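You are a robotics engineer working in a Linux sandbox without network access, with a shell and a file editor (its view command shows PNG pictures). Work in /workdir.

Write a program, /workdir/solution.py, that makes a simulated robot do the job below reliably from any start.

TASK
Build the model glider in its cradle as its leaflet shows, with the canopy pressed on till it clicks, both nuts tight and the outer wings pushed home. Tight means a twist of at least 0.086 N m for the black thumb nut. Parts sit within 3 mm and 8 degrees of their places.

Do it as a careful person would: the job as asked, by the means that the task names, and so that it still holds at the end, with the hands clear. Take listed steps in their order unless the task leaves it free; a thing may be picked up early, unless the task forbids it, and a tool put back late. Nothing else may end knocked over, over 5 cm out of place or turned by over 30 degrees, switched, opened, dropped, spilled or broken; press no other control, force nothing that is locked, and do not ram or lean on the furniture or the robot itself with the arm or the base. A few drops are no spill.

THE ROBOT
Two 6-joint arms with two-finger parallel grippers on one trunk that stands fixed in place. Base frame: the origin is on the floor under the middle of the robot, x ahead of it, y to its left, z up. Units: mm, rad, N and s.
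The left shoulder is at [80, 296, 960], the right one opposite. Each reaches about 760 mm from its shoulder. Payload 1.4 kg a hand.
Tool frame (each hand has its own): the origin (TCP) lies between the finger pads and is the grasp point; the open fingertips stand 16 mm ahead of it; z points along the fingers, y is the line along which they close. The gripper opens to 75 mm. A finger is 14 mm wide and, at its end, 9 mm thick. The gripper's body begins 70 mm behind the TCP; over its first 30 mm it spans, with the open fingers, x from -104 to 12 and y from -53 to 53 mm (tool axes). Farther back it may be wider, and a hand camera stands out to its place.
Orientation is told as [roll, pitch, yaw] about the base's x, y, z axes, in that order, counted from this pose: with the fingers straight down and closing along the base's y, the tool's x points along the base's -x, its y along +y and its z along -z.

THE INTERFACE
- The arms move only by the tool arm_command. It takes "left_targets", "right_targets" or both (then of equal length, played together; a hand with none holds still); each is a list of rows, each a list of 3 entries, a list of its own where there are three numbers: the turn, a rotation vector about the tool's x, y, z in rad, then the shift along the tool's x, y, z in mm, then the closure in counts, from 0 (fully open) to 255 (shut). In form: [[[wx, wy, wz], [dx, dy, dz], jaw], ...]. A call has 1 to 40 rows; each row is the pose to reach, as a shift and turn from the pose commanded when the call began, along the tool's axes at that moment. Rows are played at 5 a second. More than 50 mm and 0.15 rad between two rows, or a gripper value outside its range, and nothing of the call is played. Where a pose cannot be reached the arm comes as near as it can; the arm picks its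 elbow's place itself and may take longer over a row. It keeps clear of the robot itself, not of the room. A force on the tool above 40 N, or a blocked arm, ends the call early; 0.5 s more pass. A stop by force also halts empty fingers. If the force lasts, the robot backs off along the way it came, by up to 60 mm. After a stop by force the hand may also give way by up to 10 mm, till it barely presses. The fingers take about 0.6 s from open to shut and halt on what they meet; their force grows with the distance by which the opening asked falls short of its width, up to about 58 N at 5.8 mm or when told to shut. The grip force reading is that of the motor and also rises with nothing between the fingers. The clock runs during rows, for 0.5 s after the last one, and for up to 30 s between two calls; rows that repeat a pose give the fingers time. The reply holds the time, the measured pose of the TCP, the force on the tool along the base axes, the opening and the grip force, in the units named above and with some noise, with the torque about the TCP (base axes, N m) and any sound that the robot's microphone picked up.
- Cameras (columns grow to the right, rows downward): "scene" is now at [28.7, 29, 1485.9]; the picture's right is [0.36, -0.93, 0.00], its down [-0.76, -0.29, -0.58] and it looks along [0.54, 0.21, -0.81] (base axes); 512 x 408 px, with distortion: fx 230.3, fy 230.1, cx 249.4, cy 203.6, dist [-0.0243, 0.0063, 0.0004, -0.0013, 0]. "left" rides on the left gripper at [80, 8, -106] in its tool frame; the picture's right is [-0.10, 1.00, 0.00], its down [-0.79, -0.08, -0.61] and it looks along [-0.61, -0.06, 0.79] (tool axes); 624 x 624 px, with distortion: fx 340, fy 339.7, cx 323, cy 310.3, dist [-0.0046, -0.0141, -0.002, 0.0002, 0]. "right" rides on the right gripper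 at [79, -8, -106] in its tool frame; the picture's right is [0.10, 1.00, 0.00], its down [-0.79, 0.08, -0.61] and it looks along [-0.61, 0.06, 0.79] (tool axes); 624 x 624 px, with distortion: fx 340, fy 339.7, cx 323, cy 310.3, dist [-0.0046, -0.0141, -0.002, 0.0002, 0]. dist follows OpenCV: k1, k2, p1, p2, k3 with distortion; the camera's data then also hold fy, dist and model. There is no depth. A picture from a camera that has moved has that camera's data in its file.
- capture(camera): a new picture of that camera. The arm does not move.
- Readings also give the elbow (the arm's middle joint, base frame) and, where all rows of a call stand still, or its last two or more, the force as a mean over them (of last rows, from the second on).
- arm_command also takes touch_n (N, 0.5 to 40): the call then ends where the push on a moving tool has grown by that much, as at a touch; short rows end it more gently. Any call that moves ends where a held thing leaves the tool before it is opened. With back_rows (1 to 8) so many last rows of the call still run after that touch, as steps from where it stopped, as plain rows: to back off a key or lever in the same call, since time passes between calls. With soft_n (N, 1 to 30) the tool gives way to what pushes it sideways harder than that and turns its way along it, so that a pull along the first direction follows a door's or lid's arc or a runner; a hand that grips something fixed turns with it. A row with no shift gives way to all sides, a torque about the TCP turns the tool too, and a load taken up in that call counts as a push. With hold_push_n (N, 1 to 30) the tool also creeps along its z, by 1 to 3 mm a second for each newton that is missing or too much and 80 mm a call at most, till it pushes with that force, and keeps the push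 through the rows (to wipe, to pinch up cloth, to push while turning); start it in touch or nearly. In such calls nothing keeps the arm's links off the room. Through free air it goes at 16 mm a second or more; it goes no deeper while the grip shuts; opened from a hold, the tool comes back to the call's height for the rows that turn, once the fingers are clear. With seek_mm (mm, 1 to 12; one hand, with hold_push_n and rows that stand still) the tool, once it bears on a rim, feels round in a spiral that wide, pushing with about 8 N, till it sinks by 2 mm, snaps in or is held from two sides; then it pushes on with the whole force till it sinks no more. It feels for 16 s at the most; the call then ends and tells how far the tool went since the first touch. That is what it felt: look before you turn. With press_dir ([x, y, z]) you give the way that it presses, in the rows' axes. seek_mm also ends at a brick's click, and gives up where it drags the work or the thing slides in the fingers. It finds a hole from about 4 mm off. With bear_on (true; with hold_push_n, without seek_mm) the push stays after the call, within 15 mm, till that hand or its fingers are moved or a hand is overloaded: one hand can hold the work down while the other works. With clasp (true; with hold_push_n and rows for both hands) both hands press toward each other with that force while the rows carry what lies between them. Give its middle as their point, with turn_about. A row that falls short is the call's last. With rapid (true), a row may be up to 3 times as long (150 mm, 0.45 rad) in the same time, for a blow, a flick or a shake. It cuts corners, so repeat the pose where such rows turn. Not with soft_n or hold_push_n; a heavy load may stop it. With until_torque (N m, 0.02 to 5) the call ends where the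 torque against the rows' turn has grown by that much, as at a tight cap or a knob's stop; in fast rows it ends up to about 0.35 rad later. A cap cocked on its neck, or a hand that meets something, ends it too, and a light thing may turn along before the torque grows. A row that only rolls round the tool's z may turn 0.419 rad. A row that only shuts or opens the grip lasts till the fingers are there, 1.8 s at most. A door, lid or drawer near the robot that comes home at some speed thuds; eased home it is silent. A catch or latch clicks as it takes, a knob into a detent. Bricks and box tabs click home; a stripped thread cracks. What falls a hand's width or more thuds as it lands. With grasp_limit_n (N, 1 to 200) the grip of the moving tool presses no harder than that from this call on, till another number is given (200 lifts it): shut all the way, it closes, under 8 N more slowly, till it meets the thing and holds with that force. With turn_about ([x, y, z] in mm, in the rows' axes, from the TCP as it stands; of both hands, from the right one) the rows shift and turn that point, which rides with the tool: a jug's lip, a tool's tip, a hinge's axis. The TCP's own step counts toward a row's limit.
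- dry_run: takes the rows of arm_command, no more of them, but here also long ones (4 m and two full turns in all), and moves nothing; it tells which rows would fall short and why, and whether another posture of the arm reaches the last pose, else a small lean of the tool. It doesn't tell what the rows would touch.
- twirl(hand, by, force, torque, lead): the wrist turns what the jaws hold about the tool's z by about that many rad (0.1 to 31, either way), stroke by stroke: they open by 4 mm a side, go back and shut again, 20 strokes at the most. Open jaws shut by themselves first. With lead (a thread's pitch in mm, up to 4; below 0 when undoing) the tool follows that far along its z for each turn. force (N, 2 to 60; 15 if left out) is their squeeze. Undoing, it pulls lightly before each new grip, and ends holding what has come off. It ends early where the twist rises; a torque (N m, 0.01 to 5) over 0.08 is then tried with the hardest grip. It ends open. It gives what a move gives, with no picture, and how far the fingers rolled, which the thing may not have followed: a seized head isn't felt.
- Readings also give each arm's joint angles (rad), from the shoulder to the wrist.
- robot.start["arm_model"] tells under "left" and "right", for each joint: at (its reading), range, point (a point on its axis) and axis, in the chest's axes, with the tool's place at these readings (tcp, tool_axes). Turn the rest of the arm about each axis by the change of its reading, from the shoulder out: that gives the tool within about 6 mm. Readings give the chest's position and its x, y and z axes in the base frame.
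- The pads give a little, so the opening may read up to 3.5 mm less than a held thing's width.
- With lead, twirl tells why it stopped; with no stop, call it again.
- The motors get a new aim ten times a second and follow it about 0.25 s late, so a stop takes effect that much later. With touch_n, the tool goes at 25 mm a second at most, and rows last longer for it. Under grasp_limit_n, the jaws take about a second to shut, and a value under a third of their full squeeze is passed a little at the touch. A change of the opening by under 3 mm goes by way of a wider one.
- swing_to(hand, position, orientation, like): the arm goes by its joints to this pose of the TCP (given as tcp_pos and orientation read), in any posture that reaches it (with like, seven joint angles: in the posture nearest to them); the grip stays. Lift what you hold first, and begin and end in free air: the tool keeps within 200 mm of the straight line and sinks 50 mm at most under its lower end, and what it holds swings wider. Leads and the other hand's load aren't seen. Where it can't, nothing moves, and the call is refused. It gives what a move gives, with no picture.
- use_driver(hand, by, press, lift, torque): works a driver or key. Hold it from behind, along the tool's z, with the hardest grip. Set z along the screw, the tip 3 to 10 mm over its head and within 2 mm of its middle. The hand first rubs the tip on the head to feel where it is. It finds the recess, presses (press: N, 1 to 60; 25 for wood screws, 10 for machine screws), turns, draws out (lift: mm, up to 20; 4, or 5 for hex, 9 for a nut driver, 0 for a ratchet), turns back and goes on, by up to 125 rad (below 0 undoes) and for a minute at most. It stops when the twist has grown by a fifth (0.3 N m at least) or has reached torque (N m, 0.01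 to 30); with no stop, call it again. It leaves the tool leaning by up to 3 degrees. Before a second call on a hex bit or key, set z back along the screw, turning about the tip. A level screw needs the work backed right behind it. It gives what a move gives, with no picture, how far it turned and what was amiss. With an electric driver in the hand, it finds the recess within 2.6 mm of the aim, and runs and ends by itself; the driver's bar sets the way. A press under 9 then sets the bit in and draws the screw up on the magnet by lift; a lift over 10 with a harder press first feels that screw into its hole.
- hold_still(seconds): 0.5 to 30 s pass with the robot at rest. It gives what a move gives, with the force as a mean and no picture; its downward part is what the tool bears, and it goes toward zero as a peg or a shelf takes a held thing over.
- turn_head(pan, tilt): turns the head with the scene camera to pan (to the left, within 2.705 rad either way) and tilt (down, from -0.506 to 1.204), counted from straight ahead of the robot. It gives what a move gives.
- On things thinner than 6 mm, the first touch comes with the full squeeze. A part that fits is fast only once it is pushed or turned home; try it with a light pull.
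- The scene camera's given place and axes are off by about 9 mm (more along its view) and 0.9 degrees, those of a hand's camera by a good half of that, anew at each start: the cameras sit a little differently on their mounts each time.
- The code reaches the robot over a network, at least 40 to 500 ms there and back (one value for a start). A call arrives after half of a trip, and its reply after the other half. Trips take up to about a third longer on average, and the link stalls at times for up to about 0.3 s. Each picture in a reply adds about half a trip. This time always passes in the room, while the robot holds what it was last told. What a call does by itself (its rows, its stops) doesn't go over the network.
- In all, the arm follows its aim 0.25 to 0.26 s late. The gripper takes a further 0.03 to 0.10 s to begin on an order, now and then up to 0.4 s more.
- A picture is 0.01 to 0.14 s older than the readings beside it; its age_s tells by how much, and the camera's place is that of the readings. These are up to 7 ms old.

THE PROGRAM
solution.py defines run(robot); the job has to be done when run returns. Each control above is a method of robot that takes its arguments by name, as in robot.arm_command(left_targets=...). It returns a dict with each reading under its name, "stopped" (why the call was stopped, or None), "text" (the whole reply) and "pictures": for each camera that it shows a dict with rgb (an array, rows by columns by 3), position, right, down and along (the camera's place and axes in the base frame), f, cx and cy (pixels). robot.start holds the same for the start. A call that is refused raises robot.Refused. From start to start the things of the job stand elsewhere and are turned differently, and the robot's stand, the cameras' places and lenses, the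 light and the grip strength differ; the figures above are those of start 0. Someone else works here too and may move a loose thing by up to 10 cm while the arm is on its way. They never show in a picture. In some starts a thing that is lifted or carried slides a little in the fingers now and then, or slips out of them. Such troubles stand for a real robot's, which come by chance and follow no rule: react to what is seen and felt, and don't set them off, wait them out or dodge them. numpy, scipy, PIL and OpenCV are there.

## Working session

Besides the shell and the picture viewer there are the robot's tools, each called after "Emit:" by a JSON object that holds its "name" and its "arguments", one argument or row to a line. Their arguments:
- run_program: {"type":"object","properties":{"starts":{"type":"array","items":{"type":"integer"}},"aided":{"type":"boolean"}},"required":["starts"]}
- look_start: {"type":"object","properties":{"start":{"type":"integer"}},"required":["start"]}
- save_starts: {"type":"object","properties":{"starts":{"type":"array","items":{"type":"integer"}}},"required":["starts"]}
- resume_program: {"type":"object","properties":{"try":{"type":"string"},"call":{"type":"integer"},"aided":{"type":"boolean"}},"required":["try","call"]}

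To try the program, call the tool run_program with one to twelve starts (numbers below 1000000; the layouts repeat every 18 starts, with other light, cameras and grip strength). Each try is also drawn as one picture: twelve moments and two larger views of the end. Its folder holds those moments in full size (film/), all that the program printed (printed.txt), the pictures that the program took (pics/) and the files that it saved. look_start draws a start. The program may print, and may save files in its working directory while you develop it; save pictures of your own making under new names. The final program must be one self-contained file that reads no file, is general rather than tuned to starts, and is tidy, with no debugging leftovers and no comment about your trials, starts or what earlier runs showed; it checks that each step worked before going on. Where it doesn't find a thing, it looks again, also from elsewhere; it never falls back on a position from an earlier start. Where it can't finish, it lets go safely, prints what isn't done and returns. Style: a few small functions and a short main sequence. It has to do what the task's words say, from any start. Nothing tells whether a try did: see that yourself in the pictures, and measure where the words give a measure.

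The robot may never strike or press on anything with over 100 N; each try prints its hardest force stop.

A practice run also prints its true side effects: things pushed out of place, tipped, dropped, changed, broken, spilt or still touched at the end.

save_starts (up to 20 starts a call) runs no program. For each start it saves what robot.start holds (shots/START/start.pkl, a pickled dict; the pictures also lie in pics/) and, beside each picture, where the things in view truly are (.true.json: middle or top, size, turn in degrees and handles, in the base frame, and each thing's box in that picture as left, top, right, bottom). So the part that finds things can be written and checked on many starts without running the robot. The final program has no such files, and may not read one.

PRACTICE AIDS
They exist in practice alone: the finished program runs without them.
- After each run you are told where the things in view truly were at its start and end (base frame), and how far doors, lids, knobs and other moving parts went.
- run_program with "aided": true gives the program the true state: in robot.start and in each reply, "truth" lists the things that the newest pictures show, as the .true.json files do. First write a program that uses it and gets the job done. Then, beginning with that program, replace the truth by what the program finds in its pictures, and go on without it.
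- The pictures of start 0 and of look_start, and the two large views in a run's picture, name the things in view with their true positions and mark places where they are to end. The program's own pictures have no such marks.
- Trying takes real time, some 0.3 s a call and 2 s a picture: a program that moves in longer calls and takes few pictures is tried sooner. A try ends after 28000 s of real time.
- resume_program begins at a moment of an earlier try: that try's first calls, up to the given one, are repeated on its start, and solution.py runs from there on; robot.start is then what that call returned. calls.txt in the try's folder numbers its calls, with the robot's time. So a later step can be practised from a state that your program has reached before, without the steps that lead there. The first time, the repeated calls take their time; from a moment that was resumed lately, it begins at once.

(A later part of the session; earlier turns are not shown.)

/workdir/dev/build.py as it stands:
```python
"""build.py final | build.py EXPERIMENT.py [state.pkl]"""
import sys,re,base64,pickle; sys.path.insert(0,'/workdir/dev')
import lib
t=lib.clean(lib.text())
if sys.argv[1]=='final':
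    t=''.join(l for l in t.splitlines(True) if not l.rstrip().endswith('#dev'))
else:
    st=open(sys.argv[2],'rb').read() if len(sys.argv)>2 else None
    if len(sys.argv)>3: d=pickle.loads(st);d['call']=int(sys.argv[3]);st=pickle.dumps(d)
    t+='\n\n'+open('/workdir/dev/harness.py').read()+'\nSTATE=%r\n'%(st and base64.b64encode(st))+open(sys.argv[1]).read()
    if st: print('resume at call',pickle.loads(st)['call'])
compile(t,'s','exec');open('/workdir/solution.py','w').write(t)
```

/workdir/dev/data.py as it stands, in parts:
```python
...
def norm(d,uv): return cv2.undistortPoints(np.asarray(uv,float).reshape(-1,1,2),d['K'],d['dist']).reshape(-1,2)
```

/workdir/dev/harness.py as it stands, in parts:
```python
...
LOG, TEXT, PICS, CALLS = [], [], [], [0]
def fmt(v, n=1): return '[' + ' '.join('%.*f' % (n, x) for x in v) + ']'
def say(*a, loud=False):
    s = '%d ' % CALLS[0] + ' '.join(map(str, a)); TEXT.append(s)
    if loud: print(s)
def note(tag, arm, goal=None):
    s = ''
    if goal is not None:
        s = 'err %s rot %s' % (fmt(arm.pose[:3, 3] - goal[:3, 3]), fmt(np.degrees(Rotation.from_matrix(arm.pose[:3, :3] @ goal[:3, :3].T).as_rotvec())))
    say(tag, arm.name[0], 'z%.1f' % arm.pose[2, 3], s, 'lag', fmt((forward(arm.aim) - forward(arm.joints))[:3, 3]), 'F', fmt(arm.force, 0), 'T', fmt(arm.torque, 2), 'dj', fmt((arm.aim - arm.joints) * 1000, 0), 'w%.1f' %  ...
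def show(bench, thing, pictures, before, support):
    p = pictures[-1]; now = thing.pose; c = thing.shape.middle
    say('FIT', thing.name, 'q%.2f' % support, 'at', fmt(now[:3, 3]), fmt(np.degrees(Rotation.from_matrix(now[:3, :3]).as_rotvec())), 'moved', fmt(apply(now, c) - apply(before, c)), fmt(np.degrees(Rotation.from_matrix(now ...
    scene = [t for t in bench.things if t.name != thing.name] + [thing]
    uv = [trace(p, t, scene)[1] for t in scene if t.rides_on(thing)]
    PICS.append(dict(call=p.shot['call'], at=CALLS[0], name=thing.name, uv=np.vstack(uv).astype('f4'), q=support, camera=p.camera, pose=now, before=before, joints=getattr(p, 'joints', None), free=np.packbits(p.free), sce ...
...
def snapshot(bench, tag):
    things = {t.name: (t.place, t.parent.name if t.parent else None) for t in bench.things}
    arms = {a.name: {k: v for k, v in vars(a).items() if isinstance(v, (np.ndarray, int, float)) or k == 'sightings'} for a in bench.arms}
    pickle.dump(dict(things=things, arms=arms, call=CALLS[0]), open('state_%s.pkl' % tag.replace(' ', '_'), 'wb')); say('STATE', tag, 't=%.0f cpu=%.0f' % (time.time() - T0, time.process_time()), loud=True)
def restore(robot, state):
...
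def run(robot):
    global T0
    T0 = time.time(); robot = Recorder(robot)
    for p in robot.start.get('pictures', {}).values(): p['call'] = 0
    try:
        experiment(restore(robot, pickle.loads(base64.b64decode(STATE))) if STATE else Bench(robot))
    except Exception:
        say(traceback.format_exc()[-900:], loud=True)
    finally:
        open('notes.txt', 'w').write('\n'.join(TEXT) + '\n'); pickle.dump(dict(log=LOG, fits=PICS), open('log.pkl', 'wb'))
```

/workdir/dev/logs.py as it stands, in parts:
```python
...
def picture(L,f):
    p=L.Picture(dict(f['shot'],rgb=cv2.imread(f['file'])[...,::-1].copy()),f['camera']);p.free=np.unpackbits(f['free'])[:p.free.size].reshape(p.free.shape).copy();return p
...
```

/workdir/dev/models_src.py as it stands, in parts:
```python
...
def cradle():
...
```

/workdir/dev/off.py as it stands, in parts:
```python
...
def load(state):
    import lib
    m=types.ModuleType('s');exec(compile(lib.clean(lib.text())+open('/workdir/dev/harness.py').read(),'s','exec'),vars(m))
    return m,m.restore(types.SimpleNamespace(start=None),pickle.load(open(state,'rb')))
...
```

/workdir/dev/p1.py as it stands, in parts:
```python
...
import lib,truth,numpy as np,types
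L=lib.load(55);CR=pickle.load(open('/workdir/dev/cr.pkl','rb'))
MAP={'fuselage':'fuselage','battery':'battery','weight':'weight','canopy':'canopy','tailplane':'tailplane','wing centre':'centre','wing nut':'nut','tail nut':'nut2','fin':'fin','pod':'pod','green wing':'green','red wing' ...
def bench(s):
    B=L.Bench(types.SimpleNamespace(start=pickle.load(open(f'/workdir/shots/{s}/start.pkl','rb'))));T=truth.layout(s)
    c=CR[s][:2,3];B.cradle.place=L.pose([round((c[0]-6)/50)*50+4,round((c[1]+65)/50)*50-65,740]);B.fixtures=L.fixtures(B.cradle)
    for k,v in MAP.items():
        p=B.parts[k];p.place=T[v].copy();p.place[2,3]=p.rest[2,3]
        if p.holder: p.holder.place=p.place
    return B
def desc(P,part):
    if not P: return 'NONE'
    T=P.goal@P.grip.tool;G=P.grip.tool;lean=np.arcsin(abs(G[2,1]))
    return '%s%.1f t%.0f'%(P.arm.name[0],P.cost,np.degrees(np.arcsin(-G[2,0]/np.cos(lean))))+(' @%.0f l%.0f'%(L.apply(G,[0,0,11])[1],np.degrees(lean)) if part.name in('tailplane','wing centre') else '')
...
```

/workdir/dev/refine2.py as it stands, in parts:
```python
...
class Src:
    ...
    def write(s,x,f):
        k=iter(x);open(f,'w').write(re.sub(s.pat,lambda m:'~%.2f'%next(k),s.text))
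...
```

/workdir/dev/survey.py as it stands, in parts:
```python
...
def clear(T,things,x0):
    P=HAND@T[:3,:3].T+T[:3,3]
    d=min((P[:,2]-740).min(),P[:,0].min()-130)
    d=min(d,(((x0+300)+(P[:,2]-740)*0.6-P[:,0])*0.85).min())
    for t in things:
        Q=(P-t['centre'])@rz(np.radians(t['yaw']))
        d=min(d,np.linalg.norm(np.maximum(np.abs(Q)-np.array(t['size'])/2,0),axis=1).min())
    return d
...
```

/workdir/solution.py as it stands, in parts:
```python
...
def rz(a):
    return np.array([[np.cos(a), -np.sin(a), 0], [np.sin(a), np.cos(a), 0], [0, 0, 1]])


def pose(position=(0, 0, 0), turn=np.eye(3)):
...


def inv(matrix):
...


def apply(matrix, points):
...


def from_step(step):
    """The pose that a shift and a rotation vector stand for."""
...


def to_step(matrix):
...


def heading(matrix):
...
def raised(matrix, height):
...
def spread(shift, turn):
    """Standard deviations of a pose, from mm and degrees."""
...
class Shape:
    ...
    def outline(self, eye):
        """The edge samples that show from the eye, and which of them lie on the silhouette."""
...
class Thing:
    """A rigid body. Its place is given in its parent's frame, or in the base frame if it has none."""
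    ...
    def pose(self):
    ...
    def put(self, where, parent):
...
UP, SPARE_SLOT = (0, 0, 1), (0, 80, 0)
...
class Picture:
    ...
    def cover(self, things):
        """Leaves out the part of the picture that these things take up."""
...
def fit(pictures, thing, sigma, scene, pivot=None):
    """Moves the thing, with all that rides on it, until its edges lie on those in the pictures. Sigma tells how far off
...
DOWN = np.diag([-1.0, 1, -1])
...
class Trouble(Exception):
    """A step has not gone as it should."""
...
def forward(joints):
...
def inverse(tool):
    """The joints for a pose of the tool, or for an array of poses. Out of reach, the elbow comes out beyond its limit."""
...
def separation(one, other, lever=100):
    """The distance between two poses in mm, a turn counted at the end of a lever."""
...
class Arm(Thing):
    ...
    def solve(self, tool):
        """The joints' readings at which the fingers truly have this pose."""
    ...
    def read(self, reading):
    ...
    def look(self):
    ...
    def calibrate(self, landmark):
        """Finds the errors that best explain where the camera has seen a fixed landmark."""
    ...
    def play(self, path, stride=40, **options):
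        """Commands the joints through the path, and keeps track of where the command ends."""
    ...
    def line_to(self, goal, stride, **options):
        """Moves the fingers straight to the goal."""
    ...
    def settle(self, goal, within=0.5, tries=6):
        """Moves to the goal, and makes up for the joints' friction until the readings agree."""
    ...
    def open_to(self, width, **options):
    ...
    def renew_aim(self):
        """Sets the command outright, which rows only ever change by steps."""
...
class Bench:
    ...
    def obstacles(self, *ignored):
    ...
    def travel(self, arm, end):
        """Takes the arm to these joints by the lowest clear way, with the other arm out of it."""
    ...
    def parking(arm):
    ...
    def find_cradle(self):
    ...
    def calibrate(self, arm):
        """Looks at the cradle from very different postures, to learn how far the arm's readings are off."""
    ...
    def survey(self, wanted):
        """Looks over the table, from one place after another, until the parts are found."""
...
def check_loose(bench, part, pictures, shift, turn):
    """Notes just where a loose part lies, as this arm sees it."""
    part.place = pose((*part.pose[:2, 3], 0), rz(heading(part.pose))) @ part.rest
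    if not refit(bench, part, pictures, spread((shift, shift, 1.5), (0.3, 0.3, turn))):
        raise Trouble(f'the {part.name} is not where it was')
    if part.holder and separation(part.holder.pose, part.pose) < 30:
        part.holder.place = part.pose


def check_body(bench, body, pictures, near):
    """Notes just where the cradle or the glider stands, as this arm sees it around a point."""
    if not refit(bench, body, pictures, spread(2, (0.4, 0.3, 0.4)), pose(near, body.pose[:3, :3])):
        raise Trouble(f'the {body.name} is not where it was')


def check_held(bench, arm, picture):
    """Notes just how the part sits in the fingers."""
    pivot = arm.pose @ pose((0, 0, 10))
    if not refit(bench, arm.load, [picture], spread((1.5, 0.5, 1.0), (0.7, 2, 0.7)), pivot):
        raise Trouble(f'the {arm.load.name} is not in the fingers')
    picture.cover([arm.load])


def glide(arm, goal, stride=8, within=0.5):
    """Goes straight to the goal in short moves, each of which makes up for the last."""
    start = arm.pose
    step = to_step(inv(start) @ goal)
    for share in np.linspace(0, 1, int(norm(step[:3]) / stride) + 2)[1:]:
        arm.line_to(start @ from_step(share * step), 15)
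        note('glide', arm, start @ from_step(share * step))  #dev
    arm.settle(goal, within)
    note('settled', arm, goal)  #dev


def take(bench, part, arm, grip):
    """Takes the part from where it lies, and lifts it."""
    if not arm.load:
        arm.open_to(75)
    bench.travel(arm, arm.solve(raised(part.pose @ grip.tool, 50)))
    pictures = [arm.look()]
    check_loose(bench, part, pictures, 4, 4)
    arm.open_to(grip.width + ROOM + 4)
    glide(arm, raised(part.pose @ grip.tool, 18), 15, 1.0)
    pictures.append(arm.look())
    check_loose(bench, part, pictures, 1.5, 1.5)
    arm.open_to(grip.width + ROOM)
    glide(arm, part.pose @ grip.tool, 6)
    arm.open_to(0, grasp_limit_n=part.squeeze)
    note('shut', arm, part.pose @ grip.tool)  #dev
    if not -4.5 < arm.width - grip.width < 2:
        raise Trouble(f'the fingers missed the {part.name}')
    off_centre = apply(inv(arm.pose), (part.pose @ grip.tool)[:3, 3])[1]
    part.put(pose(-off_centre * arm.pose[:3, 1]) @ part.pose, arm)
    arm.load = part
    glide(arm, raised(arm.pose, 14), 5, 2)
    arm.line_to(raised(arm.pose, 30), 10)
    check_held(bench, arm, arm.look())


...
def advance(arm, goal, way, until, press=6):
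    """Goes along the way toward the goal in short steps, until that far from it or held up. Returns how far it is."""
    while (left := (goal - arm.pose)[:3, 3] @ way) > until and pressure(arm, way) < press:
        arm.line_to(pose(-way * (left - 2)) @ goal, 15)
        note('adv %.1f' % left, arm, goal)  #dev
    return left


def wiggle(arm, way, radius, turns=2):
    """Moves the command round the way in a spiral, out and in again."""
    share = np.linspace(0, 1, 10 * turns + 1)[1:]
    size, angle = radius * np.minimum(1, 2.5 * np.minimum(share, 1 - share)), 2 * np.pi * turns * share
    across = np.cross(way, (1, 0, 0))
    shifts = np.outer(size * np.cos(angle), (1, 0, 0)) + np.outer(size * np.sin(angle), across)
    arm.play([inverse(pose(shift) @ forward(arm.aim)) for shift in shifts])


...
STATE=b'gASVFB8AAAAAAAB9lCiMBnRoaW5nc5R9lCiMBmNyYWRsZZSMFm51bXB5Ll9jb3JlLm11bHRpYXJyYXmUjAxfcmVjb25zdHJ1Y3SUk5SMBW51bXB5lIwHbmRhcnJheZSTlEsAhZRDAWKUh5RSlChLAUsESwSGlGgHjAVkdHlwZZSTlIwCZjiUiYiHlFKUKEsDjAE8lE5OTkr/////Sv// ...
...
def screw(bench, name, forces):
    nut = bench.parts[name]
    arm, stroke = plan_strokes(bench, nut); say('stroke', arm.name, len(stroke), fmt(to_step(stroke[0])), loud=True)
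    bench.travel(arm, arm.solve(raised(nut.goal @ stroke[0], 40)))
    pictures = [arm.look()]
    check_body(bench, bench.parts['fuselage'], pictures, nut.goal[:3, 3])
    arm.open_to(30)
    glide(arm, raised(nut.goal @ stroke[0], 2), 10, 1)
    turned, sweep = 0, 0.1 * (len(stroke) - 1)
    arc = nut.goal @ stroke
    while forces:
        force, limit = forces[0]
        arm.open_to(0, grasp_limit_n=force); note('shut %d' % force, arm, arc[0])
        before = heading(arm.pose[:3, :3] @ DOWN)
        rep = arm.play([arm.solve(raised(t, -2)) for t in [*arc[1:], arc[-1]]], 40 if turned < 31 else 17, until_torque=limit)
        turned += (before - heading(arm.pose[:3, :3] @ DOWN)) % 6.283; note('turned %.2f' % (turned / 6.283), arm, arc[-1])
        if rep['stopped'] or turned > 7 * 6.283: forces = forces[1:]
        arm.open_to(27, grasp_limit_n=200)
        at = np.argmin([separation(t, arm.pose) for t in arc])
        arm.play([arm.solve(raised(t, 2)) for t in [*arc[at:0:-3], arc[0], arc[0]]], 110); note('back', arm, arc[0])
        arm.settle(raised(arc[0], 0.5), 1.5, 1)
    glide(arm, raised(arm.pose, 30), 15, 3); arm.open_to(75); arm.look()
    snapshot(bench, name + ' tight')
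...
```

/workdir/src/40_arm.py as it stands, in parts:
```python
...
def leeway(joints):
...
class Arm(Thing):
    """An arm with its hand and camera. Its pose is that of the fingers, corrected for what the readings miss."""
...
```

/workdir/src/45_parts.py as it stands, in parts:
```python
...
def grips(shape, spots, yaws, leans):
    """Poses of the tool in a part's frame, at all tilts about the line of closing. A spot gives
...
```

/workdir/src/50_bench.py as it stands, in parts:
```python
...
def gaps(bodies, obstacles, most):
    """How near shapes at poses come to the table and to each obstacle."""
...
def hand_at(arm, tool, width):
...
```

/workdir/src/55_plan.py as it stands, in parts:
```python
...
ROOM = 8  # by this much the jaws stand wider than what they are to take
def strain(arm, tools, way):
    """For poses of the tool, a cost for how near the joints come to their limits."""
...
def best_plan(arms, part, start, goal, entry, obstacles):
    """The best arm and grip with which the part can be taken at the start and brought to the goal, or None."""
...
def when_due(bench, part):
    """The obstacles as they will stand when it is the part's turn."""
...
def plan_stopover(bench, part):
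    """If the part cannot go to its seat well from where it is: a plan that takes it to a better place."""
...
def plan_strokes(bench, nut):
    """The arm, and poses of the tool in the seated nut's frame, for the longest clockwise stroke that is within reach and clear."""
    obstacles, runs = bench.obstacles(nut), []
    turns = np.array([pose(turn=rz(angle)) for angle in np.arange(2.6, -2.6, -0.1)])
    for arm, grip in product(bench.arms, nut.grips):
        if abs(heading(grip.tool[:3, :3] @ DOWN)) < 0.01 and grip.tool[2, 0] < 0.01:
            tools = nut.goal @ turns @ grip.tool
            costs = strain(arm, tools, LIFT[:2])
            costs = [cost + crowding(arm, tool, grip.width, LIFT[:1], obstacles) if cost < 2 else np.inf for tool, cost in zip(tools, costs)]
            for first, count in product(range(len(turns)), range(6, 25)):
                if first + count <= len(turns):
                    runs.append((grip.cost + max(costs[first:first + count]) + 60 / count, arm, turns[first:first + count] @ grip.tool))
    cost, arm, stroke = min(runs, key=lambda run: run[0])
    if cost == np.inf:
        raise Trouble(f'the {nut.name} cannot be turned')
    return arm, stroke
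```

```bash
cd /workdir && cat > src/60_skills.py <<'E'
# ---------------------------------------------------------------- checking by sight

def refit(bench, thing, pictures, sigma, least, pivot=None):
    """Fits the thing to the pictures, if they bear out at least that share of its outline."""
    before = thing.pose
    support = fit(pictures, thing, sigma, bench.things, pivot)
    show(bench, thing, pictures, before, support)  #dev
    if support < least:
        thing.put(before, thing.parent)
    return support >= least


def check_loose(bench, part, pictures, shift, turn):
    """Notes just where a loose part lies, as this arm sees it."""
    part.place = pose((*part.pose[:2, 3], 0), rz(heading(part.pose @ inv(part.rest)))) @ part.rest
    if not refit(bench, part, pictures, spread((shift, shift, 1.5), (0.3, 0.3, turn)), 0.5):
        part.place = None
        raise Trouble(f'the {part.name} is not where it was')
    if part.holder and separation(part.holder.pose, part.pose) < 30:
        part.holder.place = part.pose


def check_body(bench, body, pictures, near):
    """Notes just where the cradle, a holder or the glider stands, as this arm sees it around a point."""
    while isinstance(body.parent, Part):
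        body = body.parent
    sigma = spread(2, (1.5 if isinstance(body, Part) else 0.4, 0.3, 0.4))
    if not refit(bench, body, pictures, sigma, 0.4, pose(near, body.pose[:3, :3])):
        raise Trouble(f'the {body.name} is not where it was')


def check_held(bench, arm, picture):
    """Notes just how the part sits in the fingers."""
    pivot = arm.pose @ pose((0, 0, 10))
    if not any(refit(bench, arm.load, [picture], spread((1.5 * k, 0.5, k), (0.7, 2 * k, 0.7)), 0.5, pivot) for k in (1, 4)):
        raise Trouble(f'the {arm.load.name} does not sit in the fingers as it should')
    picture.cover([arm.load])


def is_seated(bench, arm, part, seat):
    """Looks whether the part, let go, sits at its seat."""
    part.place, picture = seat, arm.look()
    check_body(bench, part.parent, [picture], part.middle)
    seen = refit(bench, part, [picture], spread(0.6 + 2.5 * abs(part.way), 1.2), 0.5)
    offset = to_step(inv(seat) @ part.place)
    say('SEATED?', part.name, seen, fmt(offset * (1, 1, 1, 57, 57, 57)), loud=True)  #dev
    return seen and norm(offset[:3]) < 2.5 and norm(offset[3:]) < 0.1


# ---------------------------------------------------------------- taking and placing

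def glide(arm, goal, stride=8, within=0.5):
    """Goes straight to the goal in short moves, each of which makes up for the last."""
    start = arm.pose
    step = to_step(inv(start) @ goal)
    for share in np.linspace(0, 1, int(norm(step[:3]) / stride) + 2)[1:]:
        arm.line_to(start @ from_step(share * step), 15)
        note('glide', arm, start @ from_step(share * step))  #dev
    arm.settle(goal, within)
    note('settled', arm, goal)  #dev


def lift(arm):
    glide(arm, raised(arm.pose, 15), 6, 2)
    arm.line_to(raised(arm.pose, 28), 12)


def take(bench, part, arm, grip):
    """Takes the part from where it lies, and lifts it."""
    bench.travel(arm, arm.solve(raised(part.pose @ grip.tool, 50)))
    pictures = [arm.look()]
    check_loose(bench, part, pictures, 4, 4)
    arm.open_to(grip.width + ROOM + 4)
    glide(arm, raised(part.pose @ grip.tool, 18), 15, 1.0)
    pictures.append(arm.look())
    check_loose(bench, part, pictures, 1.5, 1.5)
    arm.open_to(grip.width + ROOM)
    glide(arm, part.pose @ grip.tool, 6, 0.7)
    arm.open_to(0)
    note('shut %.1f' % grip.width, arm, part.pose @ grip.tool)  #dev
    if not -5 < arm.width - grip.width < 2:
        part.place = None
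        raise Trouble(f'the fingers missed the {part.name}')
    off_centre = apply(inv(arm.pose), (part.pose @ grip.tool)[:3, 3])[1]
    part.put(pose(-off_centre * arm.pose[:3, 1]) @ part.pose, arm)
    arm.load = part
    lift(arm)
    check_held(bench, arm, arm.look())


def bring(bench, arm, body, seat, way, depth):
    """Brings the held part, by sight, to just before its seat on the body."""
    def tool(height):
        return raised(body.pose @ seat @ pose(-way * (depth + 3.5)) @ inv(part.place), height)

    part, pictures = arm.load, []
    bench.travel(arm, arm.solve(tool(35)))
    for height, within in ((12, 1), (0, 0.5)):
        pictures.append(arm.look())
        check_held(bench, arm, pictures[-1])
        if body.shape:
            check_body(bench, body, pictures, (body.pose @ seat)[:3, 3])
        glide(arm, tool(height), 12, within)


def let_go(arm, body):
    if arm.load:
        arm.load.put(arm.load.pose, body)
    arm.load = None
    arm.play([arm.joints])
    arm.open_to(arm.width + 3 + ROOM)
    note('open', arm)  #dev
    lift(arm)
    arm.open_to(75)


def short_of(arm, goal, way):
    return (goal - arm.pose)[:3, 3] @ way


def advance(arm, goal, way, until):
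    """Goes along the way toward the goal in short steps, until that far from it or held up. Returns how far it is."""
    for _ in range(30):
        if short_of(arm, goal, way) < until or arm.pull @ way > 6:
            break
        arm.line_to(pose(way * (2 - short_of(arm, goal, way))) @ goal, 15)
        note('adv %.1f' % short_of(arm, goal, way), arm, goal)  #dev
    return short_of(arm, goal, way)


def wiggle(arm, way, radius, turns=2):
    """Moves the command round the way in a spiral, out and in again."""
    share = np.linspace(0, 1, 10 * turns + 1)[1:]
    size, angle = radius * np.minimum(1, 2.5 * np.minimum(share, 1 - share)), 2 * np.pi * turns * share
    shifts = np.outer(size * np.cos(angle), (1, 0, 0)) + np.outer(size * np.sin(angle), np.cross(way, (1, 0, 0)))
    arm.play([inverse(pose(shift) @ forward(arm.aim)) for shift in shifts])


def shove(arm, way, pull):
    """Moves the command till it lies that far along the way beyond the fingers, and frees it of any pull to the side."""
    arm.play([inverse(pose(way * shift) @ forward(arm.joints)) for shift in np.linspace(arm.pull @ way, pull, 5)[1:]])


def insert(arm, goal, way, depth):
    """Leads the held part into its seat and pushes it home. Where it bears on the rim, feels round for the opening."""
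    if depth < 5:
        return advance(arm, goal, way, -2.5) < 1.5
    for radius in (3, 4.5, None):
        if advance(arm, goal, way, depth - 5) < depth - 4:
            break
        if not radius:
            return False
        wiggle(arm, way, radius)
        note('wiggle', arm, goal)  #dev
    for _ in range(12):
        shove(arm, way, 10)
        note('shove %.1f' % short_of(arm, goal, way), arm, goal)  #dev
        if arm.pull @ way > 8.5 or short_of(arm, goal, way) < -6:
            break
    return short_of(arm, goal, way) < 1.5


def put_in(bench, arm, body, seat, way, depth):
    """Puts the held part at its seat on the body, and lets go."""
    for _ in range(4):
        bring(bench, arm, body, seat, way, depth)
        start, goal, heading_in = arm.pose, body.pose @ seat @ inv(arm.load.place), (body.pose @ seat)[:3, :3] @ way
        if insert(arm, goal, heading_in, depth):
            return let_go(arm, body if body is arm.load.body else None)
        say('MISSED', arm.load.name, '%.1f' % short_of(arm, goal, heading_in), loud=True)  #dev
        shove(arm, heading_in, 0)
        glide(arm, start, 6, 2)
        lift(arm)
    raise Trouble(f'the {arm.load.name} does not go in')


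def set_down(bench, arm, where):
    """Sets the held part down on the table or on its holder."""
    part, down = arm.load, -np.array(UP)
    if part.name == 'fin':
        put_in(bench, arm, part.holder, inv(part.holder.pose) @ where, down, part.depth)
    else:
        put_in(bench, arm, Thing('table', None, pose()), where, down, 0)
    check_loose(bench, part, [arm.look()], 2, 2)


def tighten(bench, nut):
    """Turns the nut down its stud, stroke by stroke, until it twice withstands a good twist."""
    arm, stroke = plan_strokes(bench, nut)
    tight = raised(nut.seat, -THREAD)
    bench.travel(arm, arm.solve(raised(nut.goal @ stroke[0], 35)))
    check_body(bench, nut.body, [arm.look()], nut.goal[:3, 3])
    arc = nut.body.pose @ tight @ stroke
    say('stroke', arm.name, len(stroke), fmt(to_step(stroke[0])), loud=True)  #dev
    arm.open_to(30)
    glide(arm, raised(arc[0], 2), 10, 1)
    turned, stops = 0, 0
    while stops < 3:
        arm.open_to(0)
        note('shut', arm, arc[0])  #dev
        if turned > 10 * 2 * np.pi or not 14 < arm.width < 19:
            raise Trouble(f'the {nut.name} does not come tight')
        before = arm.pose
        ran_on = arm.play([arm.solve(raised(tool, -2)) for tool in (*arc[1:], arc[-1])], 17 if stops else 40, until_torque=0.25 if stops else 0.15)
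        angle = heading(before @ inv(arm.pose))
        turned, stops = turned + angle, 0 if ran_on else 1 if angle > 0.6 else stops + 1
        note('turned %.2f %d' % (turned / 6.283, stops), arm, arc[-1])  #dev
        arm.open_to(27)
        if stops < 3:
            reached = np.argmin([separation(tool, arm.pose) for tool in arc])
            arm.play([arm.solve(raised(tool, 2)) for tool in (*arc[reached:0:-3], arc[0], arc[0])], 110)
            arm.settle(raised(arc[0], 0.5), 1.5, 1)
    say('turned %.2f' % (turned / 6.283), loud=True)  #dev
    let_go(arm, None)
    if not is_seated(bench, arm, nut, tight):
        raise Trouble(f'the {nut.name} is not down on its seat')
E
cat > src/70_main.py <<'E'
# ---------------------------------------------------------------- the job

def shift_to_reach(bench, part):
    """Sets the part down elsewhere, if it cannot go to its seat well from where it lies."""
    plan = plan_stopover(bench, part)
    if plan:
        say('STOPOVER', part.name, plan.arm.name, '%.1f' % plan.cost, fmt(to_step(plan.goal), 1), loud=True)  #dev
        take(bench, part, plan.arm, plan.grip)
        set_down(bench, plan.arm, plan.goal)


def mount(bench, part):
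    """Puts the part on the glider, and checks that it sits."""
    for last in (False, True):
        plan = best_plan(bench.arms, part, part.pose, part.goal, part.entry, bench.obstacles(part))
        if plan:
            break
        if last:
            raise Trouble(f'neither arm can bring the {part.name} to its seat')
        shift_to_reach(bench, part)
    say('PLAN', part.name, plan.arm.name, '%.1f' % plan.cost, fmt(to_step(plan.grip.tool @ pose(turn=DOWN)) * (1, 1, 1, 57, 57, 57), 0))  #dev
    arm, seat = plan.arm, inv(part.body.pose) @ plan.goal
    take(bench, part, arm, plan.grip)
    arm.clicked = False
    put_in(bench, arm, part.body, seat, part.way, part.depth)
    say('clicked', arm.clicked)  #dev
    if not is_seated(bench, arm, part, seat):
        part.place = seat  #dev


def free_hands(bench, part, origin):
    """After a trouble: puts back what a hand still holds, and takes the hands off the work."""
    for arm in bench.arms:
        arm.play([arm.joints])
        if arm.load and arm.width < 2:
            arm.load = part.place = part.parent = None
        if arm.load:
            set_down(bench, arm, origin)
        elif arm.jaw:
            let_go(arm, None)


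def persist(step, bench, part, tries=4):
    """Does a step, and after a trouble looks for the part and tries anew."""
    for _ in range(tries):
        origin = None
        try:
            if part.place is None:
                bench.survey([part])
            origin = part.pose
            return step(bench, part)
        except Trouble as trouble:
            say('TROUBLE', part.name, trouble, loud=True)  #dev
            free_hands(bench, part, origin)
    raise Trouble(f'gave up on the {part.name}')


def get_ready(bench):
    bench.find_cradle()
    for arm in bench.arms:
        arm.renew_aim()
    for arm in bench.arms:
        bench.calibrate(arm)
    bench.survey(list(bench.parts.values()))
E
cat > dev/x5.py <<'E'
def experiment(bench):
    if not STATE:
        get_ready(bench); snapshot(bench, 'surveyed')
    def attempt(step, part):
        try: persist(step, bench, part, 3)
        except Trouble as t:
            say('SKIP', step.__name__, part.name, t, loud=True)
            if part.name == 'fuselage': raise
            for arm in bench.arms:
                if arm.load: raise
    for part in bench.parts.values():
        if part.name in ('canopy', 'fin', 'pod') and part.parent is None: attempt(shift_to_reach, part)
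    for part in bench.parts.values():
        if part.parent or (isinstance(part.body, Part) and part.body.parent is None): continue
        attempt(mount, part)
        if 'nut' in part.name and part.parent: attempt(tighten, part)
        snapshot(bench, part.name)
    for arm in bench.arms: bench.travel(arm, bench.parking(arm))
E
python3 - <<'E'
def sub(f,a,b,n=1):
    t=open(f).read(); assert a in t,(f,a); open(f,'w').write(t.replace(a,b,n))
sub('/workdir/dev/harness.py',"say('STATE', tag, 't=%.0f cpu=%.0f' % (time.time() - T0, time.process_time()), loud=True)","say('STATE', tag, 't=%.0f cpu=%.0f' % (time.time() - T0, time.process_time())); flush()")
sub('/workdir/dev/harness.py',"""        open('notes.txt', 'w').write('\\n'.join(TEXT) + '\\n'); pickle.dump(dict(log=LOG, fits=PICS), open('log.pkl', 'wb'))""","""        say('END t=%.0f cpu=%.0f' % (time.time() - T0, time.process_time()), loud=True); flush(); pickle.dump(dict(log=LOG, fits=PICS), open('log.pkl', 'wb'))
def flush(): open('notes.txt', 'w').write('\\n'.join(TEXT) + '\\n')""")
sub('/workdir/dev/harness.py',"    if loud: print(s)","    if loud: TEXT[-1] += ' !!'\n    if 'END' in s or 'Traceback' in s: print(s)")
sub('/workdir/src/55_plan.py',"tools = nut.goal @ turns @ grip.tool","tools = raised(nut.goal, -THREAD) @ turns @ grip.tool")
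E
grep -n "import os\|OMP" src/*.py dev/harness.py; python3 dev/build.py dev/x5.py && python3 -m pyflakes solution.py 2>/dev/null | head; python3 -c "
import os;print(os.cpu_count());import numpy;numpy.show_config()" | grep -i -m3 "name\|^[0-9]"; free -g | head -2
```

```text
2
      "name": "gcc",
      "name": "cython",
               total        used        free      shared  buff/cache   available
Mem:               3           0           3           0           0           3
numpy/__config__.py:155: UserWarning: Install `pyyaml` for better output
  warnings.warn("Install `pyyaml` for better output", stacklevel=1)
```

```bash
cd /workdir && sed -i 's/^LOG, TEXT, PICS, CALLS = .*/&; cv2.setNumThreads(1)/' dev/harness.py && cat > dev/mock.py <<'E'
"""mock.py "layouts": runs the main sequence on a contact-free, picture-free mock robot"""
import sys,time,pickle,types,traceback; sys.path.insert(0,'/workdir/dev')
import p1,numpy as np
from scipy.spatial.transform import Rotation as R
L=p1.L;L.fmt=lambda v,n=1:'['+' '.join('%.*f'%(n,x) for x in v)+']'
OUT=[]
def say(*a,loud=False):
    if a[0] in('TROUBLE','SKIP','STOPOVER') : OUT.append(' '.join(map(str,a[:4 if a[0]=='STOPOVER' else 9])))
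    if a[0]=='PLAN' and float(a[3])>3.5: OUT.append(' '.join(map(str,a[1:])))
    if a[0]=='stroke': OUT.append('st %s%s'%a[1:3])
L.say=say;L.fit=lambda *a,**k:1.0;L.STATE=1
L.Arm.look=lambda s:types.SimpleNamespace(cover=lambda t:None)
def insert(arm,goal,way,depth): arm.line_to(goal,15);return True
L.insert=insert
_take=L.take
def take(b,p,a,g): b.robot.w=g.width-1;_take(b,p,a,g);b.robot.w=16.5
L.take=take
class Fake:
    def __init__(s,B): s.B=B;s.cmd={a.name:a.shoulder@L.forward(a.joints) for a in B.arms};s.w=16.5;s.rows=s.calls=s.turn=0
    def arm_command(s,rapid=False,until_torque=None,**k):
        (key,rows),=k.items();h=key.split('_')[0];arm=s.B.arms[h=='right'];T0=prev=s.cmd[h];s.calls+=1;s.rows+=len(rows);stop=None
        for w,d,j in rows:
            T=T0@L.from_step(np.r_[d,w]);st=L.to_step(L.inv(prev)@T);f=3 if rapid else 1
            assert np.linalg.norm(st[:3])<50*f and np.linalg.norm(st[3:])<.15*f,'row too long'
            if L.leeway(L.inverse(L.inv(arm.shoulder)@T))<0: OUT.append('LIMIT')
            prev=T
            if until_torque:
                s.turn+=1
                if s.turn%60>56: stop='torque grew';break
        s.cmd[h]=T
        return {'text':'','stopped':stop,h+'_tcp_pos':T[:3,3],h+'_orientation':R.from_matrix(T[:3,:3]@L.DOWN).as_euler('xyz'),h+'_width':s.w if j==255 else 75*(1-j/255),h+'_wrist_force':[0]*3,h+'_ft_torque':[0]*3}
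exec(open(sys.argv[2] if len(sys.argv)>2 else '/workdir/dev/x5.py').read(),vars(L))
for s in eval(sys.argv[1]):
    B=p1.bench(s);B.robot=F=Fake(B);OUT.clear();t0=time.time()
    for a in B.arms: a.robot=F
    B.survey=lambda w:(_ for _ in ()).throw(L.Trouble('survey'))
    try: L.experiment(B)
    except Exception: OUT.append(traceback.format_exc()[-600:])
    print(s,'%.0fs %d calls'%(time.time()-t0,F.calls),' | '.join(OUT),flush=True)
E
export OMP_NUM_THREADS=1; (python3 dev/mock.py "[14,3,12]" > /tmp/pa.txt 2>&1 & python3 dev/mock.py "[16,0,1]" > /tmp/pb.txt 2>&1; wait); cat /tmp/pa.txt /tmp/pb.txt
```

```text
Traceback (most recent call last):
  File "/workdir/dev/mock.py", line 15, in <module>
    _take=L.take
          ^^^^^^
AttributeError: module 'sol' has no attribute 'take'. Did you mean: 'trace'?
Traceback (most recent call last):
  File "/workdir/dev/mock.py", line 15, in <module>
    _take=L.take
          ^^^^^^
AttributeError: module 'sol' has no attribute 'take'. Did you mean: 'trace'?
```

```bash
cd /workdir && sed -i 's/L=lib.load(55)/L=lib.load(99)/' dev/p1.py; export OMP_NUM_THREADS=1; (python3 dev/mock.py "[14,3,12]" > /tmp/pa.txt 2>&1 & python3 dev/mock.py "[16,0,1]" > /tmp/pb.txt 2>&1; wait); cat /tmp/pa.txt /tmp/pb.txt
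```

```text
14 43s 389 calls st right24 | st right23
3 36s 386 calls STOPOVER fin left 1.3 | tailplane right 7.4 [2 -64 10 20 -50 91] | st left24 | TROUBLE tail nut the left arm cannot reach that far | TROUBLE tail nut the left arm cannot reach that far | TROUBLE tail nut the left arm cannot reach that far | SKIP tighten tail nut gave up on the tail nut
12 34s 434 calls STOPOVER canopy left 2.1 | STOPOVER pod left 1.1 | tailplane right 7.2 [2 -60 11 31 0 -84] | st right24 | st right13 | TROUBLE fin neither arm can bring the fin to its seat | TROUBLE fin neither arm can bring the fin to its seat | TROUBLE fin neither arm can bring the fin to its seat | SKIP mount fin gave up on the fin
16 135s 365 calls STOPOVER fin left 1.3 | st right24 | TROUBLE tail nut neither arm can bring the tail nut to its seat | TROUBLE tail nut neither arm can bring the tail nut to its seat | TROUBLE tail nut neither arm can bring the tail nut to its seat | SKIP mount tail nut gave up on the tail nut
0 25s 441 calls STOPOVER fin left 1.4 | STOPOVER pod left 1.1 | tailplane left 6.4 [2 61 11 -4 -35 -91] | st left24 | st left17
1 31s 478 calls STOPOVER canopy left 2.2 | STOPOVER fin left 1.4 | STOPOVER pod left 1.0 | tailplane left 7.0 [2 62 11 -8 -39 -92] | st left24 | st left14
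```

```bash
cd /workdir && cat > /tmp/t2.py <<'E'
import sys; sys.path.insert(0,'/workdir/dev')
import p1,numpy as np,collections
L=p1.L
def why(B,part,start,goal,entry,obs):
    tools=np.array([g.tool for g in part.grips])
    for arm in B.arms:
      for lab,wheres,way in(('pick',[start],L.LIFT),('put',[goal@t for t in part.turns],entry)):
        res=collections.defaultdict(collections.Counter)
        for w in wheres[:1]:
            c=L.strain(arm,w@tools,way)
            for i in np.flatnonzero(c<9):
                g=part.grips[i];O=[L.Thing(part.name,part.shape,w)]+obs
                gp=np.min([L.gaps(L.hand_at(arm,L.pose(s)@w@g.tool,g.width+8),O,10) for s in way],axis=0)
                k=int(round(np.degrees(np.arcsin(-g.tool[2,0]))));bad=[(['table']+[o.name for o in O])[j] for j in np.flatnonzero(gp<.8)]
                res[k][','.join(bad) or 'ok']+=1
        print(arm.name,lab,{k:dict(v) for k,v in sorted(res.items())})
B=p1.bench(16);P=B.parts;P['fin'].place=P['fin'].holder.pose@L.pose(L.SPARE_SLOT)
for k in list(P)[:7]: P[k].put(P[k].goal,P[k].body)
p=P['tail nut'];print(p.pose[:3,3],p.goal[:3,3],P['fin'].pose[:3,3]);why(B,p,p.pose,p.goal,p.entry,B.obstacles(p))
B=p1.bench(12);P=B.parts;p=P['fin'];print(p.pose[:3,3],np.degrees(L.heading(p.pose)),p.goal[:3,3])
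why(B,p,p.pose,p.goal,p.entry,L.when_due(B,p));print('spare');why(B,p,p.pose,p.holder.pose@L.pose(L.SPARE_SLOT),L.LIFT,B.obstacles(p))
print('spare later');why(B,p,p.holder.pose@L.pose(L.SPARE_SLOT),p.goal,p.entry,L.when_due(B,p))
E
OMP_NUM_THREADS=1 python3 /tmp/t2.py | sed "s/'//g"
```

```text
[558. 113. 740.] [533.65 -15.   812.6 ] [504.41340099 118.64415059 760.        ]
left pick {-45: {"table,cradle,fuselage,tailplane,wing centre,wing nut,fin,pod,fins holder": 1, table,leaflet: 1, "table,fin,fins holder,leaflet": 1}, -40: {"table,cradle,fuselage,tailplane,wing centre,wing nut,fin,pod,fins holder": 1, "table,cradle,fuselage,tailplane,fins holder": 1, table,leaflet: 1, "table,fin,fins holder": 1}, -35: {"cradle,fuselage,tailplane,wing centre,fin,pod,fins holder": 1, "cradle,fuselage,tailplane,fins holder": 1, leaflet: 1, "fin,fins holder": 1}, -30: {"fuselage,tailplane,fin,pod,fins holder": 1, "cradle,fuselage,tailplane,fin,fins holder": 1, leaflet: 1, "fin,fins holder": 1}, -25: {"fuselage,tailplane,fin,pod,fins holder": 1, "cradle,fuselage,tailplane,fin,fins holder": 1, fin,leaflet: 1, fin: 1}, -20: {"fuselage,tailplane,fin,pod,fins holder": 1, "cradle,fuselage,tailplane,fin,pod,fins holder": 1, fin,leaflet: 1}, -15: {"tailplane,fin,pod,fins holder": 1, "cradle,fuselage,tailplane,fin,fins holder": 1, fin: 1}, -10: {"tailplane,fin,pod,fins holder": 1, "tailplane,fin,fins holder": 1, fin: 1}, -5: {"tailplane,fin,pod,fins holder": 1, "tailplane,fin,fins holder": 1, fin: 1}, 0: {"tailplane,fin,pod,fins holder": 1, tailplane,fin: 1, fin: 1}, 5: {fin: 2}, 15: {fin: 10}, 20: {fin: 10}, 25: {fin: 11}, 30: {fin: 8, tailplane,fin: 2, fuselage,fin: 1}, 35: {fin: 8, tailplane,fin: 1, fuselage,tailplane,fin: 2}, 40: {fin: 8, tailplane,fin: 1, fuselage,tailplane,fin: 1, fuselage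,tailplane,fin,pod: 1}, 45: {fin: 6, fin,pod: 2, tailplane,wing centre,fin,pod: 1, fuselage,tailplane,fin,pod: 1, fuselage,tailplane,fin: 1}, 50: {fin: 3, "fin,pod,fins holder": 2, fin,pod: 3, tailplane,wing centre,fin,pod: 1, "cradle,fuselage,tailplane,fin,pod,fins holder": 2}, 55: {table,fin,leaflet: 1, table,fin: 1, "table,fin,fins holder": 1, "table,fin,pod,fins holder": 4, table,fin,pod: 1, "table,cradle,tailplane,wing centre,fin,pod,fins holder": 1, "table,cradle,fuselage,tailplane,fin,pod,fins holder": 2}, 60: {table,fin,leaflet: 1, "table,fin,fins holder": 2, "table,fin,pod,fins holder": 5, "table,cradle,tailplane,wing centre,fin,pod,fins holder": 1, "table,cradle,fuselage,tailplane,fin,pod,fins holder": 1}, 65: {table,leaflet: 1, "table,fin,fins holder": 2, "table,fin,pod,fins holder": 4, "table,wing centre,fin,pod,fins holder": 1, "table,cradle,tailplane,wing centre,fin,pod,fins holder": 1, "table,cradle,fuselage,tailplane,wing centre,fin,pod,fins holder": 1}}
left put {-45: {fin: 1, fuselage,wing centre: 1}, -40: {fin: 1, wing centre: 1}, -35: {ok: 1, wing centre: 1}, -30: {ok: 2}, -25: {ok: 2}, -20: {ok: 1}, 25: {ok: 4}, 30: {ok: 6}, 35: {ok: 8}, 40: {ok: 8}, 45: {wing nut: 1, ok: 8}, 50: {fuselage,wing centre,wing nut: 1, wing centre: 4, ok: 4}, 55: {fuselage,wing centre,wing nut: 1, fuselage,wing centre: 2, wing centre: 2, ok: 4}, 60: {fuselage,wing centre,wing nut: 1, fuselage,wing centre: 2, wing centre: 2, ok: 2, fin: 1, pod: 1}, 65: {cradle,fuselage,wing centre,wing nut: 1, cradle,fuselage,wing centre: 2, wing centre: 2, fin: 1, fin,pod: 1, pod: 1, ok: 1}}
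right pick {40: {tailplane,fin: 1, fuselage,tailplane,fin: 1, fuselage,tailplane,fin,pod: 1}, 45: {fin: 1, tailplane,wing centre,fin,pod: 1, fuselage,tailplane,fin,pod: 1, fuselage,tailplane,fin: 1, cradle,fuselage,tailplane,fin: 1}, 50: {fin,pod: 2, tailplane,wing centre,fin,pod: 1, "cradle,fuselage,tailplane,fin,pod,fins holder": 2, cradle,fuselage,tailplane,fin: 1}, 55: {table,fin,pod: 1, "table,fin,pod,fins holder": 1, "table,cradle,tailplane,wing centre,fin,pod,fins holder": 1, "table,cradle,fuselage,tailplane,fin,pod,fins holder": 2, "table,cradle,fuselage,tailplane,fin,fins holder": 1, table,cradle,fuselage,tailplane: 1}, 60: {"table,fin,pod,fins holder": 2, "table,cradle,tailplane,wing centre,fin,pod,fins holder": 1, "table,cradle,fuselage,tailplane,fin,pod,fins holder": 1, "table,cradle,fuselage,tailplane,fin,fins holder": 1, "table,cradle,fuselage,tailplane,fins holder": 1, table,cradle,fuselage,tailplane,leaflet: 1}, 65: {"table,fin,pod,fins holder": 2, "table,wing centre,fin,pod,fins holder": 1, "table,cradle,tailplane,wing centre,fin,pod,fins holder": 1, "table,cradle,fuselage,tailplane,wing centre,fin,pod,fins holder": 1, "table,cradle,fuselage,tailplane,fin,fins holder": 1, "table,cradle,fuselage,tailplane,fins holder": 1, table,cradle,fuselage,tailplane,leaflet: 1}}
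right put {-45: {fuselage,wing centre: 1, ok: 1}, -40: {wing centre: 1, ok: 1}, -35: {wing centre: 1, ok: 1}, -30: {ok: 2}, -25: {ok: 2}, -20: {ok: 2}, -15: {ok: 2}, -10: {ok: 1}, 20: {ok: 3}, 25: {ok: 7}, 30: {ok: 8}, 35: {ok: 9}, 40: {ok: 9}, 45: {wing nut: 1, ok: 8}, 50: {fuselage,wing centre,wing nut: 1, wing centre: 4, ok: 4}, 55: {fuselage,wing centre,wing nut: 1, fuselage,wing centre: 2, wing centre: 2, ok: 4}, 60: {fuselage,wing centre,wing nut: 1, fuselage,wing centre: 2, wing centre: 2, ok: 4}, 65: {cradle,fuselage,wing centre,wing nut: 1, cradle,fuselage,wing centre: 2, wing centre: 2, ok: 4}}
[623.20536072  27.69288443 760.        ] 2.0 [675.5 -65.  801.3]
left pick {40: {wing centre: 1}, 45: {wing centre: 2}, 50: {wing centre: 2}, 55: {wing centre: 2}, 60: {wing centre: 2}, 65: {wing centre: 2}}
left put {}
right pick {50: {wing centre: 2}, 55: {wing centre: 2}, 60: {wing centre: 2}, 65: {wing centre: 2}}
right put {50: {ok: 1}, 55: {fuselage,wing centre: 1, ok: 1}, 60: {fuselage,wing centre: 1, fuselage: 1}, 65: {fuselage,wing centre: 1, fuselage: 1}}
spare
left pick {40: {ok: 1}, 45: {ok: 2}, 50: {ok: 2}, 55: {ok: 2}, 60: {ok: 2}, 65: {ok: 2}}
left put {30: {ok: 1}, 35: {ok: 2}, 40: {ok: 2}, 45: {ok: 2}, 50: {ok: 2}, 55: {ok: 1, pod: 1}, 60: {ok: 1, pod: 1}, 65: {pod: 2}}
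right pick {50: {ok: 2}, 55: {ok: 2}, 60: {ok: 2}, 65: {ok: 2}}
right put {65: {pod: 2}}
spare later
left pick {30: {ok: 1}, 35: {ok: 2}, 40: {ok: 2}, 45: {ok: 2}, 50: {ok: 2}, 55: {ok: 1, pod: 1}, 60: {ok: 1, pod: 1}, 65: {pod: 2}}
left put {}
right pick {65: {pod: 2}}
right put {50: {ok: 1}, 55: {fuselage,wing centre: 1, ok: 1}, 60: {fuselage,wing centre: 1, fuselage: 1}, 65: {fuselage,wing centre: 1, fuselage: 1}}
```

```bash
cd /workdir && cat > /tmp/t3.py <<'E'
import sys; sys.path.insert(0,'/workdir/dev')
import p1,numpy as np,collections
L=p1.L
for s in eval(sys.argv[1]):
    B=p1.bench(s);P=B.parts;p=P['fin'];P['pod'].place=None;home=p.pose;o=[]
    def cost(where,holder):
        p.holder.place=holder
        X=L.best_plan(B.arms,p,where,p.goal,p.entry,L.when_due(B,p));return p1.desc(X,p)
    o.append('direct '+cost(home,home));o.append('spare '+cost(home@L.pose(L.SPARE_SLOT),home))
    for d in ((0,20),(0,35),(-25,25),(-35,0),(25,25),(35,0),(0,-35)):
        w=L.pose((*d,0))@home
        g=L.gaps([(p.holder.shape,w)],B.obstacles(p,p.holder),10)[1:].min()
        o.append('%s %s'%(d,cost(w,w) if g>2 else 'x'))
    print(s,(home[:2,3]-B.cradle.pose[:2,3]).round(),round(np.degrees(L.heading(home))),' | '.join(o),flush=True)
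E
export OMP_NUM_THREADS=1; (python3 /tmp/t3.py "range(9)" > /tmp/pa.txt 2>&1 & python3 /tmp/t3.py "range(9,18)" > /tmp/pb.txt 2>&1; wait); cat /tmp/pa.txt /tmp/pb.txt
```

```text
0 [177.  59.] 15 direct NONE | spare l1.9 t45 | (0, 20) NONE | (0, 35) NONE | (-25, 25) NONE | (-35, 0) x | (25, 25) x | (35, 0) x | (0, -35) x
1 [170.  67.] 8 direct NONE | spare l1.8 t50 | (0, 20) NONE | (0, 35) NONE | (-25, 25) NONE | (-35, 0) NONE | (25, 25) l2.7 t50 | (35, 0) x | (0, -35) x
2 [144.  59.] 3 direct NONE | spare r2.3 t50 | (0, 20) NONE | (0, 35) x | (-25, 25) r2.0 t50 | (-35, 0) x | (25, 25) NONE | (35, 0) x | (0, -35) x
3 [116.  73.] 30 direct NONE | spare l2.5 t55 | (0, 20) NONE | (0, 35) NONE | (-25, 25) NONE | (-35, 0) NONE | (25, 25) NONE | (35, 0) NONE | (0, -35) x
4 [164.  57.] 8 direct NONE | spare l1.6 t45 | (0, 20) NONE | (0, 35) x | (-25, 25) NONE | (-35, 0) x | (25, 25) NONE | (35, 0) x | (0, -35) x
5 [158.  71.] -2 direct NONE | spare l1.5 t40 | (0, 20) l2.2 t40 | (0, 35) l1.5 t40 | (-25, 25) l1.5 t40 | (-35, 0) l1.5 t40 | (25, 25) l1.6 t40 | (35, 0) NONE | (0, -35) x
6 [89. 78.] -12 direct l1.4 t35 | spare l1.4 t35 | (0, 20) l1.4 t35 | (0, 35) l1.4 t35 | (-25, 25) l1.4 t35 | (-35, 0) l1.8 t35 | (25, 25) l1.4 t35 | (35, 0) l1.4 t35 | (0, -35) x
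7 [107.  84.] 26 direct NONE | spare l2.5 t55 | (0, 20) NONE | (0, 35) l3.0 t55 | (-25, 25) l4.8 t55 | (-35, 0) x | (25, 25) NONE | (35, 0) NONE | (0, -35) x
8 [ 32. 141.] 4 direct l2.5 t55 | spare l2.5 t55 | (0, 20) l2.5 t55 | (0, 35) l2.5 t55 | (-25, 25) l2.5 t55 | (-35, 0) l2.5 t55 | (25, 25) l2.5 t55 | (35, 0) l2.5 t55 | (0, -35) l2.5 t55
9 [158.  69.] -6 direct NONE | spare l1.9 t50 | (0, 20) l2.0 t50 | (0, 35) l1.9 t50 | (-25, 25) r1.8 t50 | (-35, 0) r1.9 t50 | (25, 25) l1.9 t50 | (35, 0) x | (0, -35) x
10 [146.  80.] 0 direct l1.7 t35 | spare l1.4 t35 | (0, 20) l1.5 t35 | (0, 35) l1.4 t35 | (-25, 25) x | (-35, 0) x | (25, 25) l1.4 t35 | (35, 0) l2.4 t35 | (0, -35) x
11 [171.  71.] 10 direct NONE | spare l1.9 t50 | (0, 20) NONE | (0, 35) NONE | (-25, 25) x | (-35, 0) NONE | (25, 25) l3.0 t55 | (35, 0) x | (0, -35) x
12 [169.  93.] 2 direct NONE | spare NONE | (0, 20) r2.4 t55 | (0, 35) r2.8 t55 | (-25, 25) r2.1 t50 | (-35, 0) r2.1 t50 | (25, 25) NONE | (35, 0) x | (0, -35) x
13 [188.  66.] 4 direct NONE | spare l1.9 t50 | (0, 20) r3.2 t50 | (0, 35) l2.7 t55 | (-25, 25) NONE | (-35, 0) x | (25, 25) x | (35, 0) x | (0, -35) x
14 [133. 102.] 6 direct r1.4 t35 | spare r1.5 t40 | (0, 20) r1.4 t35 | (0, 35) r1.4 t35 | (-25, 25) r1.4 t35 | (-35, 0) r1.3 t35 | (25, 25) x | (35, 0) x | (0, -35) r1.4 t30
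15 [136.  93.] 0 direct r1.5 t40 | spare l1.6 t45 | (0, 20) r1.6 t40 | (0, 35) l1.6 t45 | (-25, 25) r1.5 t40 | (-35, 0) r1.5 t40 | (25, 25) l1.6 t45 | (35, 0) x | (0, -35) x
16 [153.  54.] 2 direct NONE | spare l1.6 t45 | (0, 20) r2.9 t40 | (0, 35) r2.5 t40 | (-25, 25) x | (-35, 0) x | (25, 25) x | (35, 0) x | (0, -35) x
17 [111.  96.] 3 direct r2.2 t55 | spare r2.3 t55 | (0, 20) x | (0, 35) x | (-25, 25) x | (-35, 0) r2.2 t55 | (25, 25) x | (35, 0) NONE | (0, -35) r2.5 t55
```

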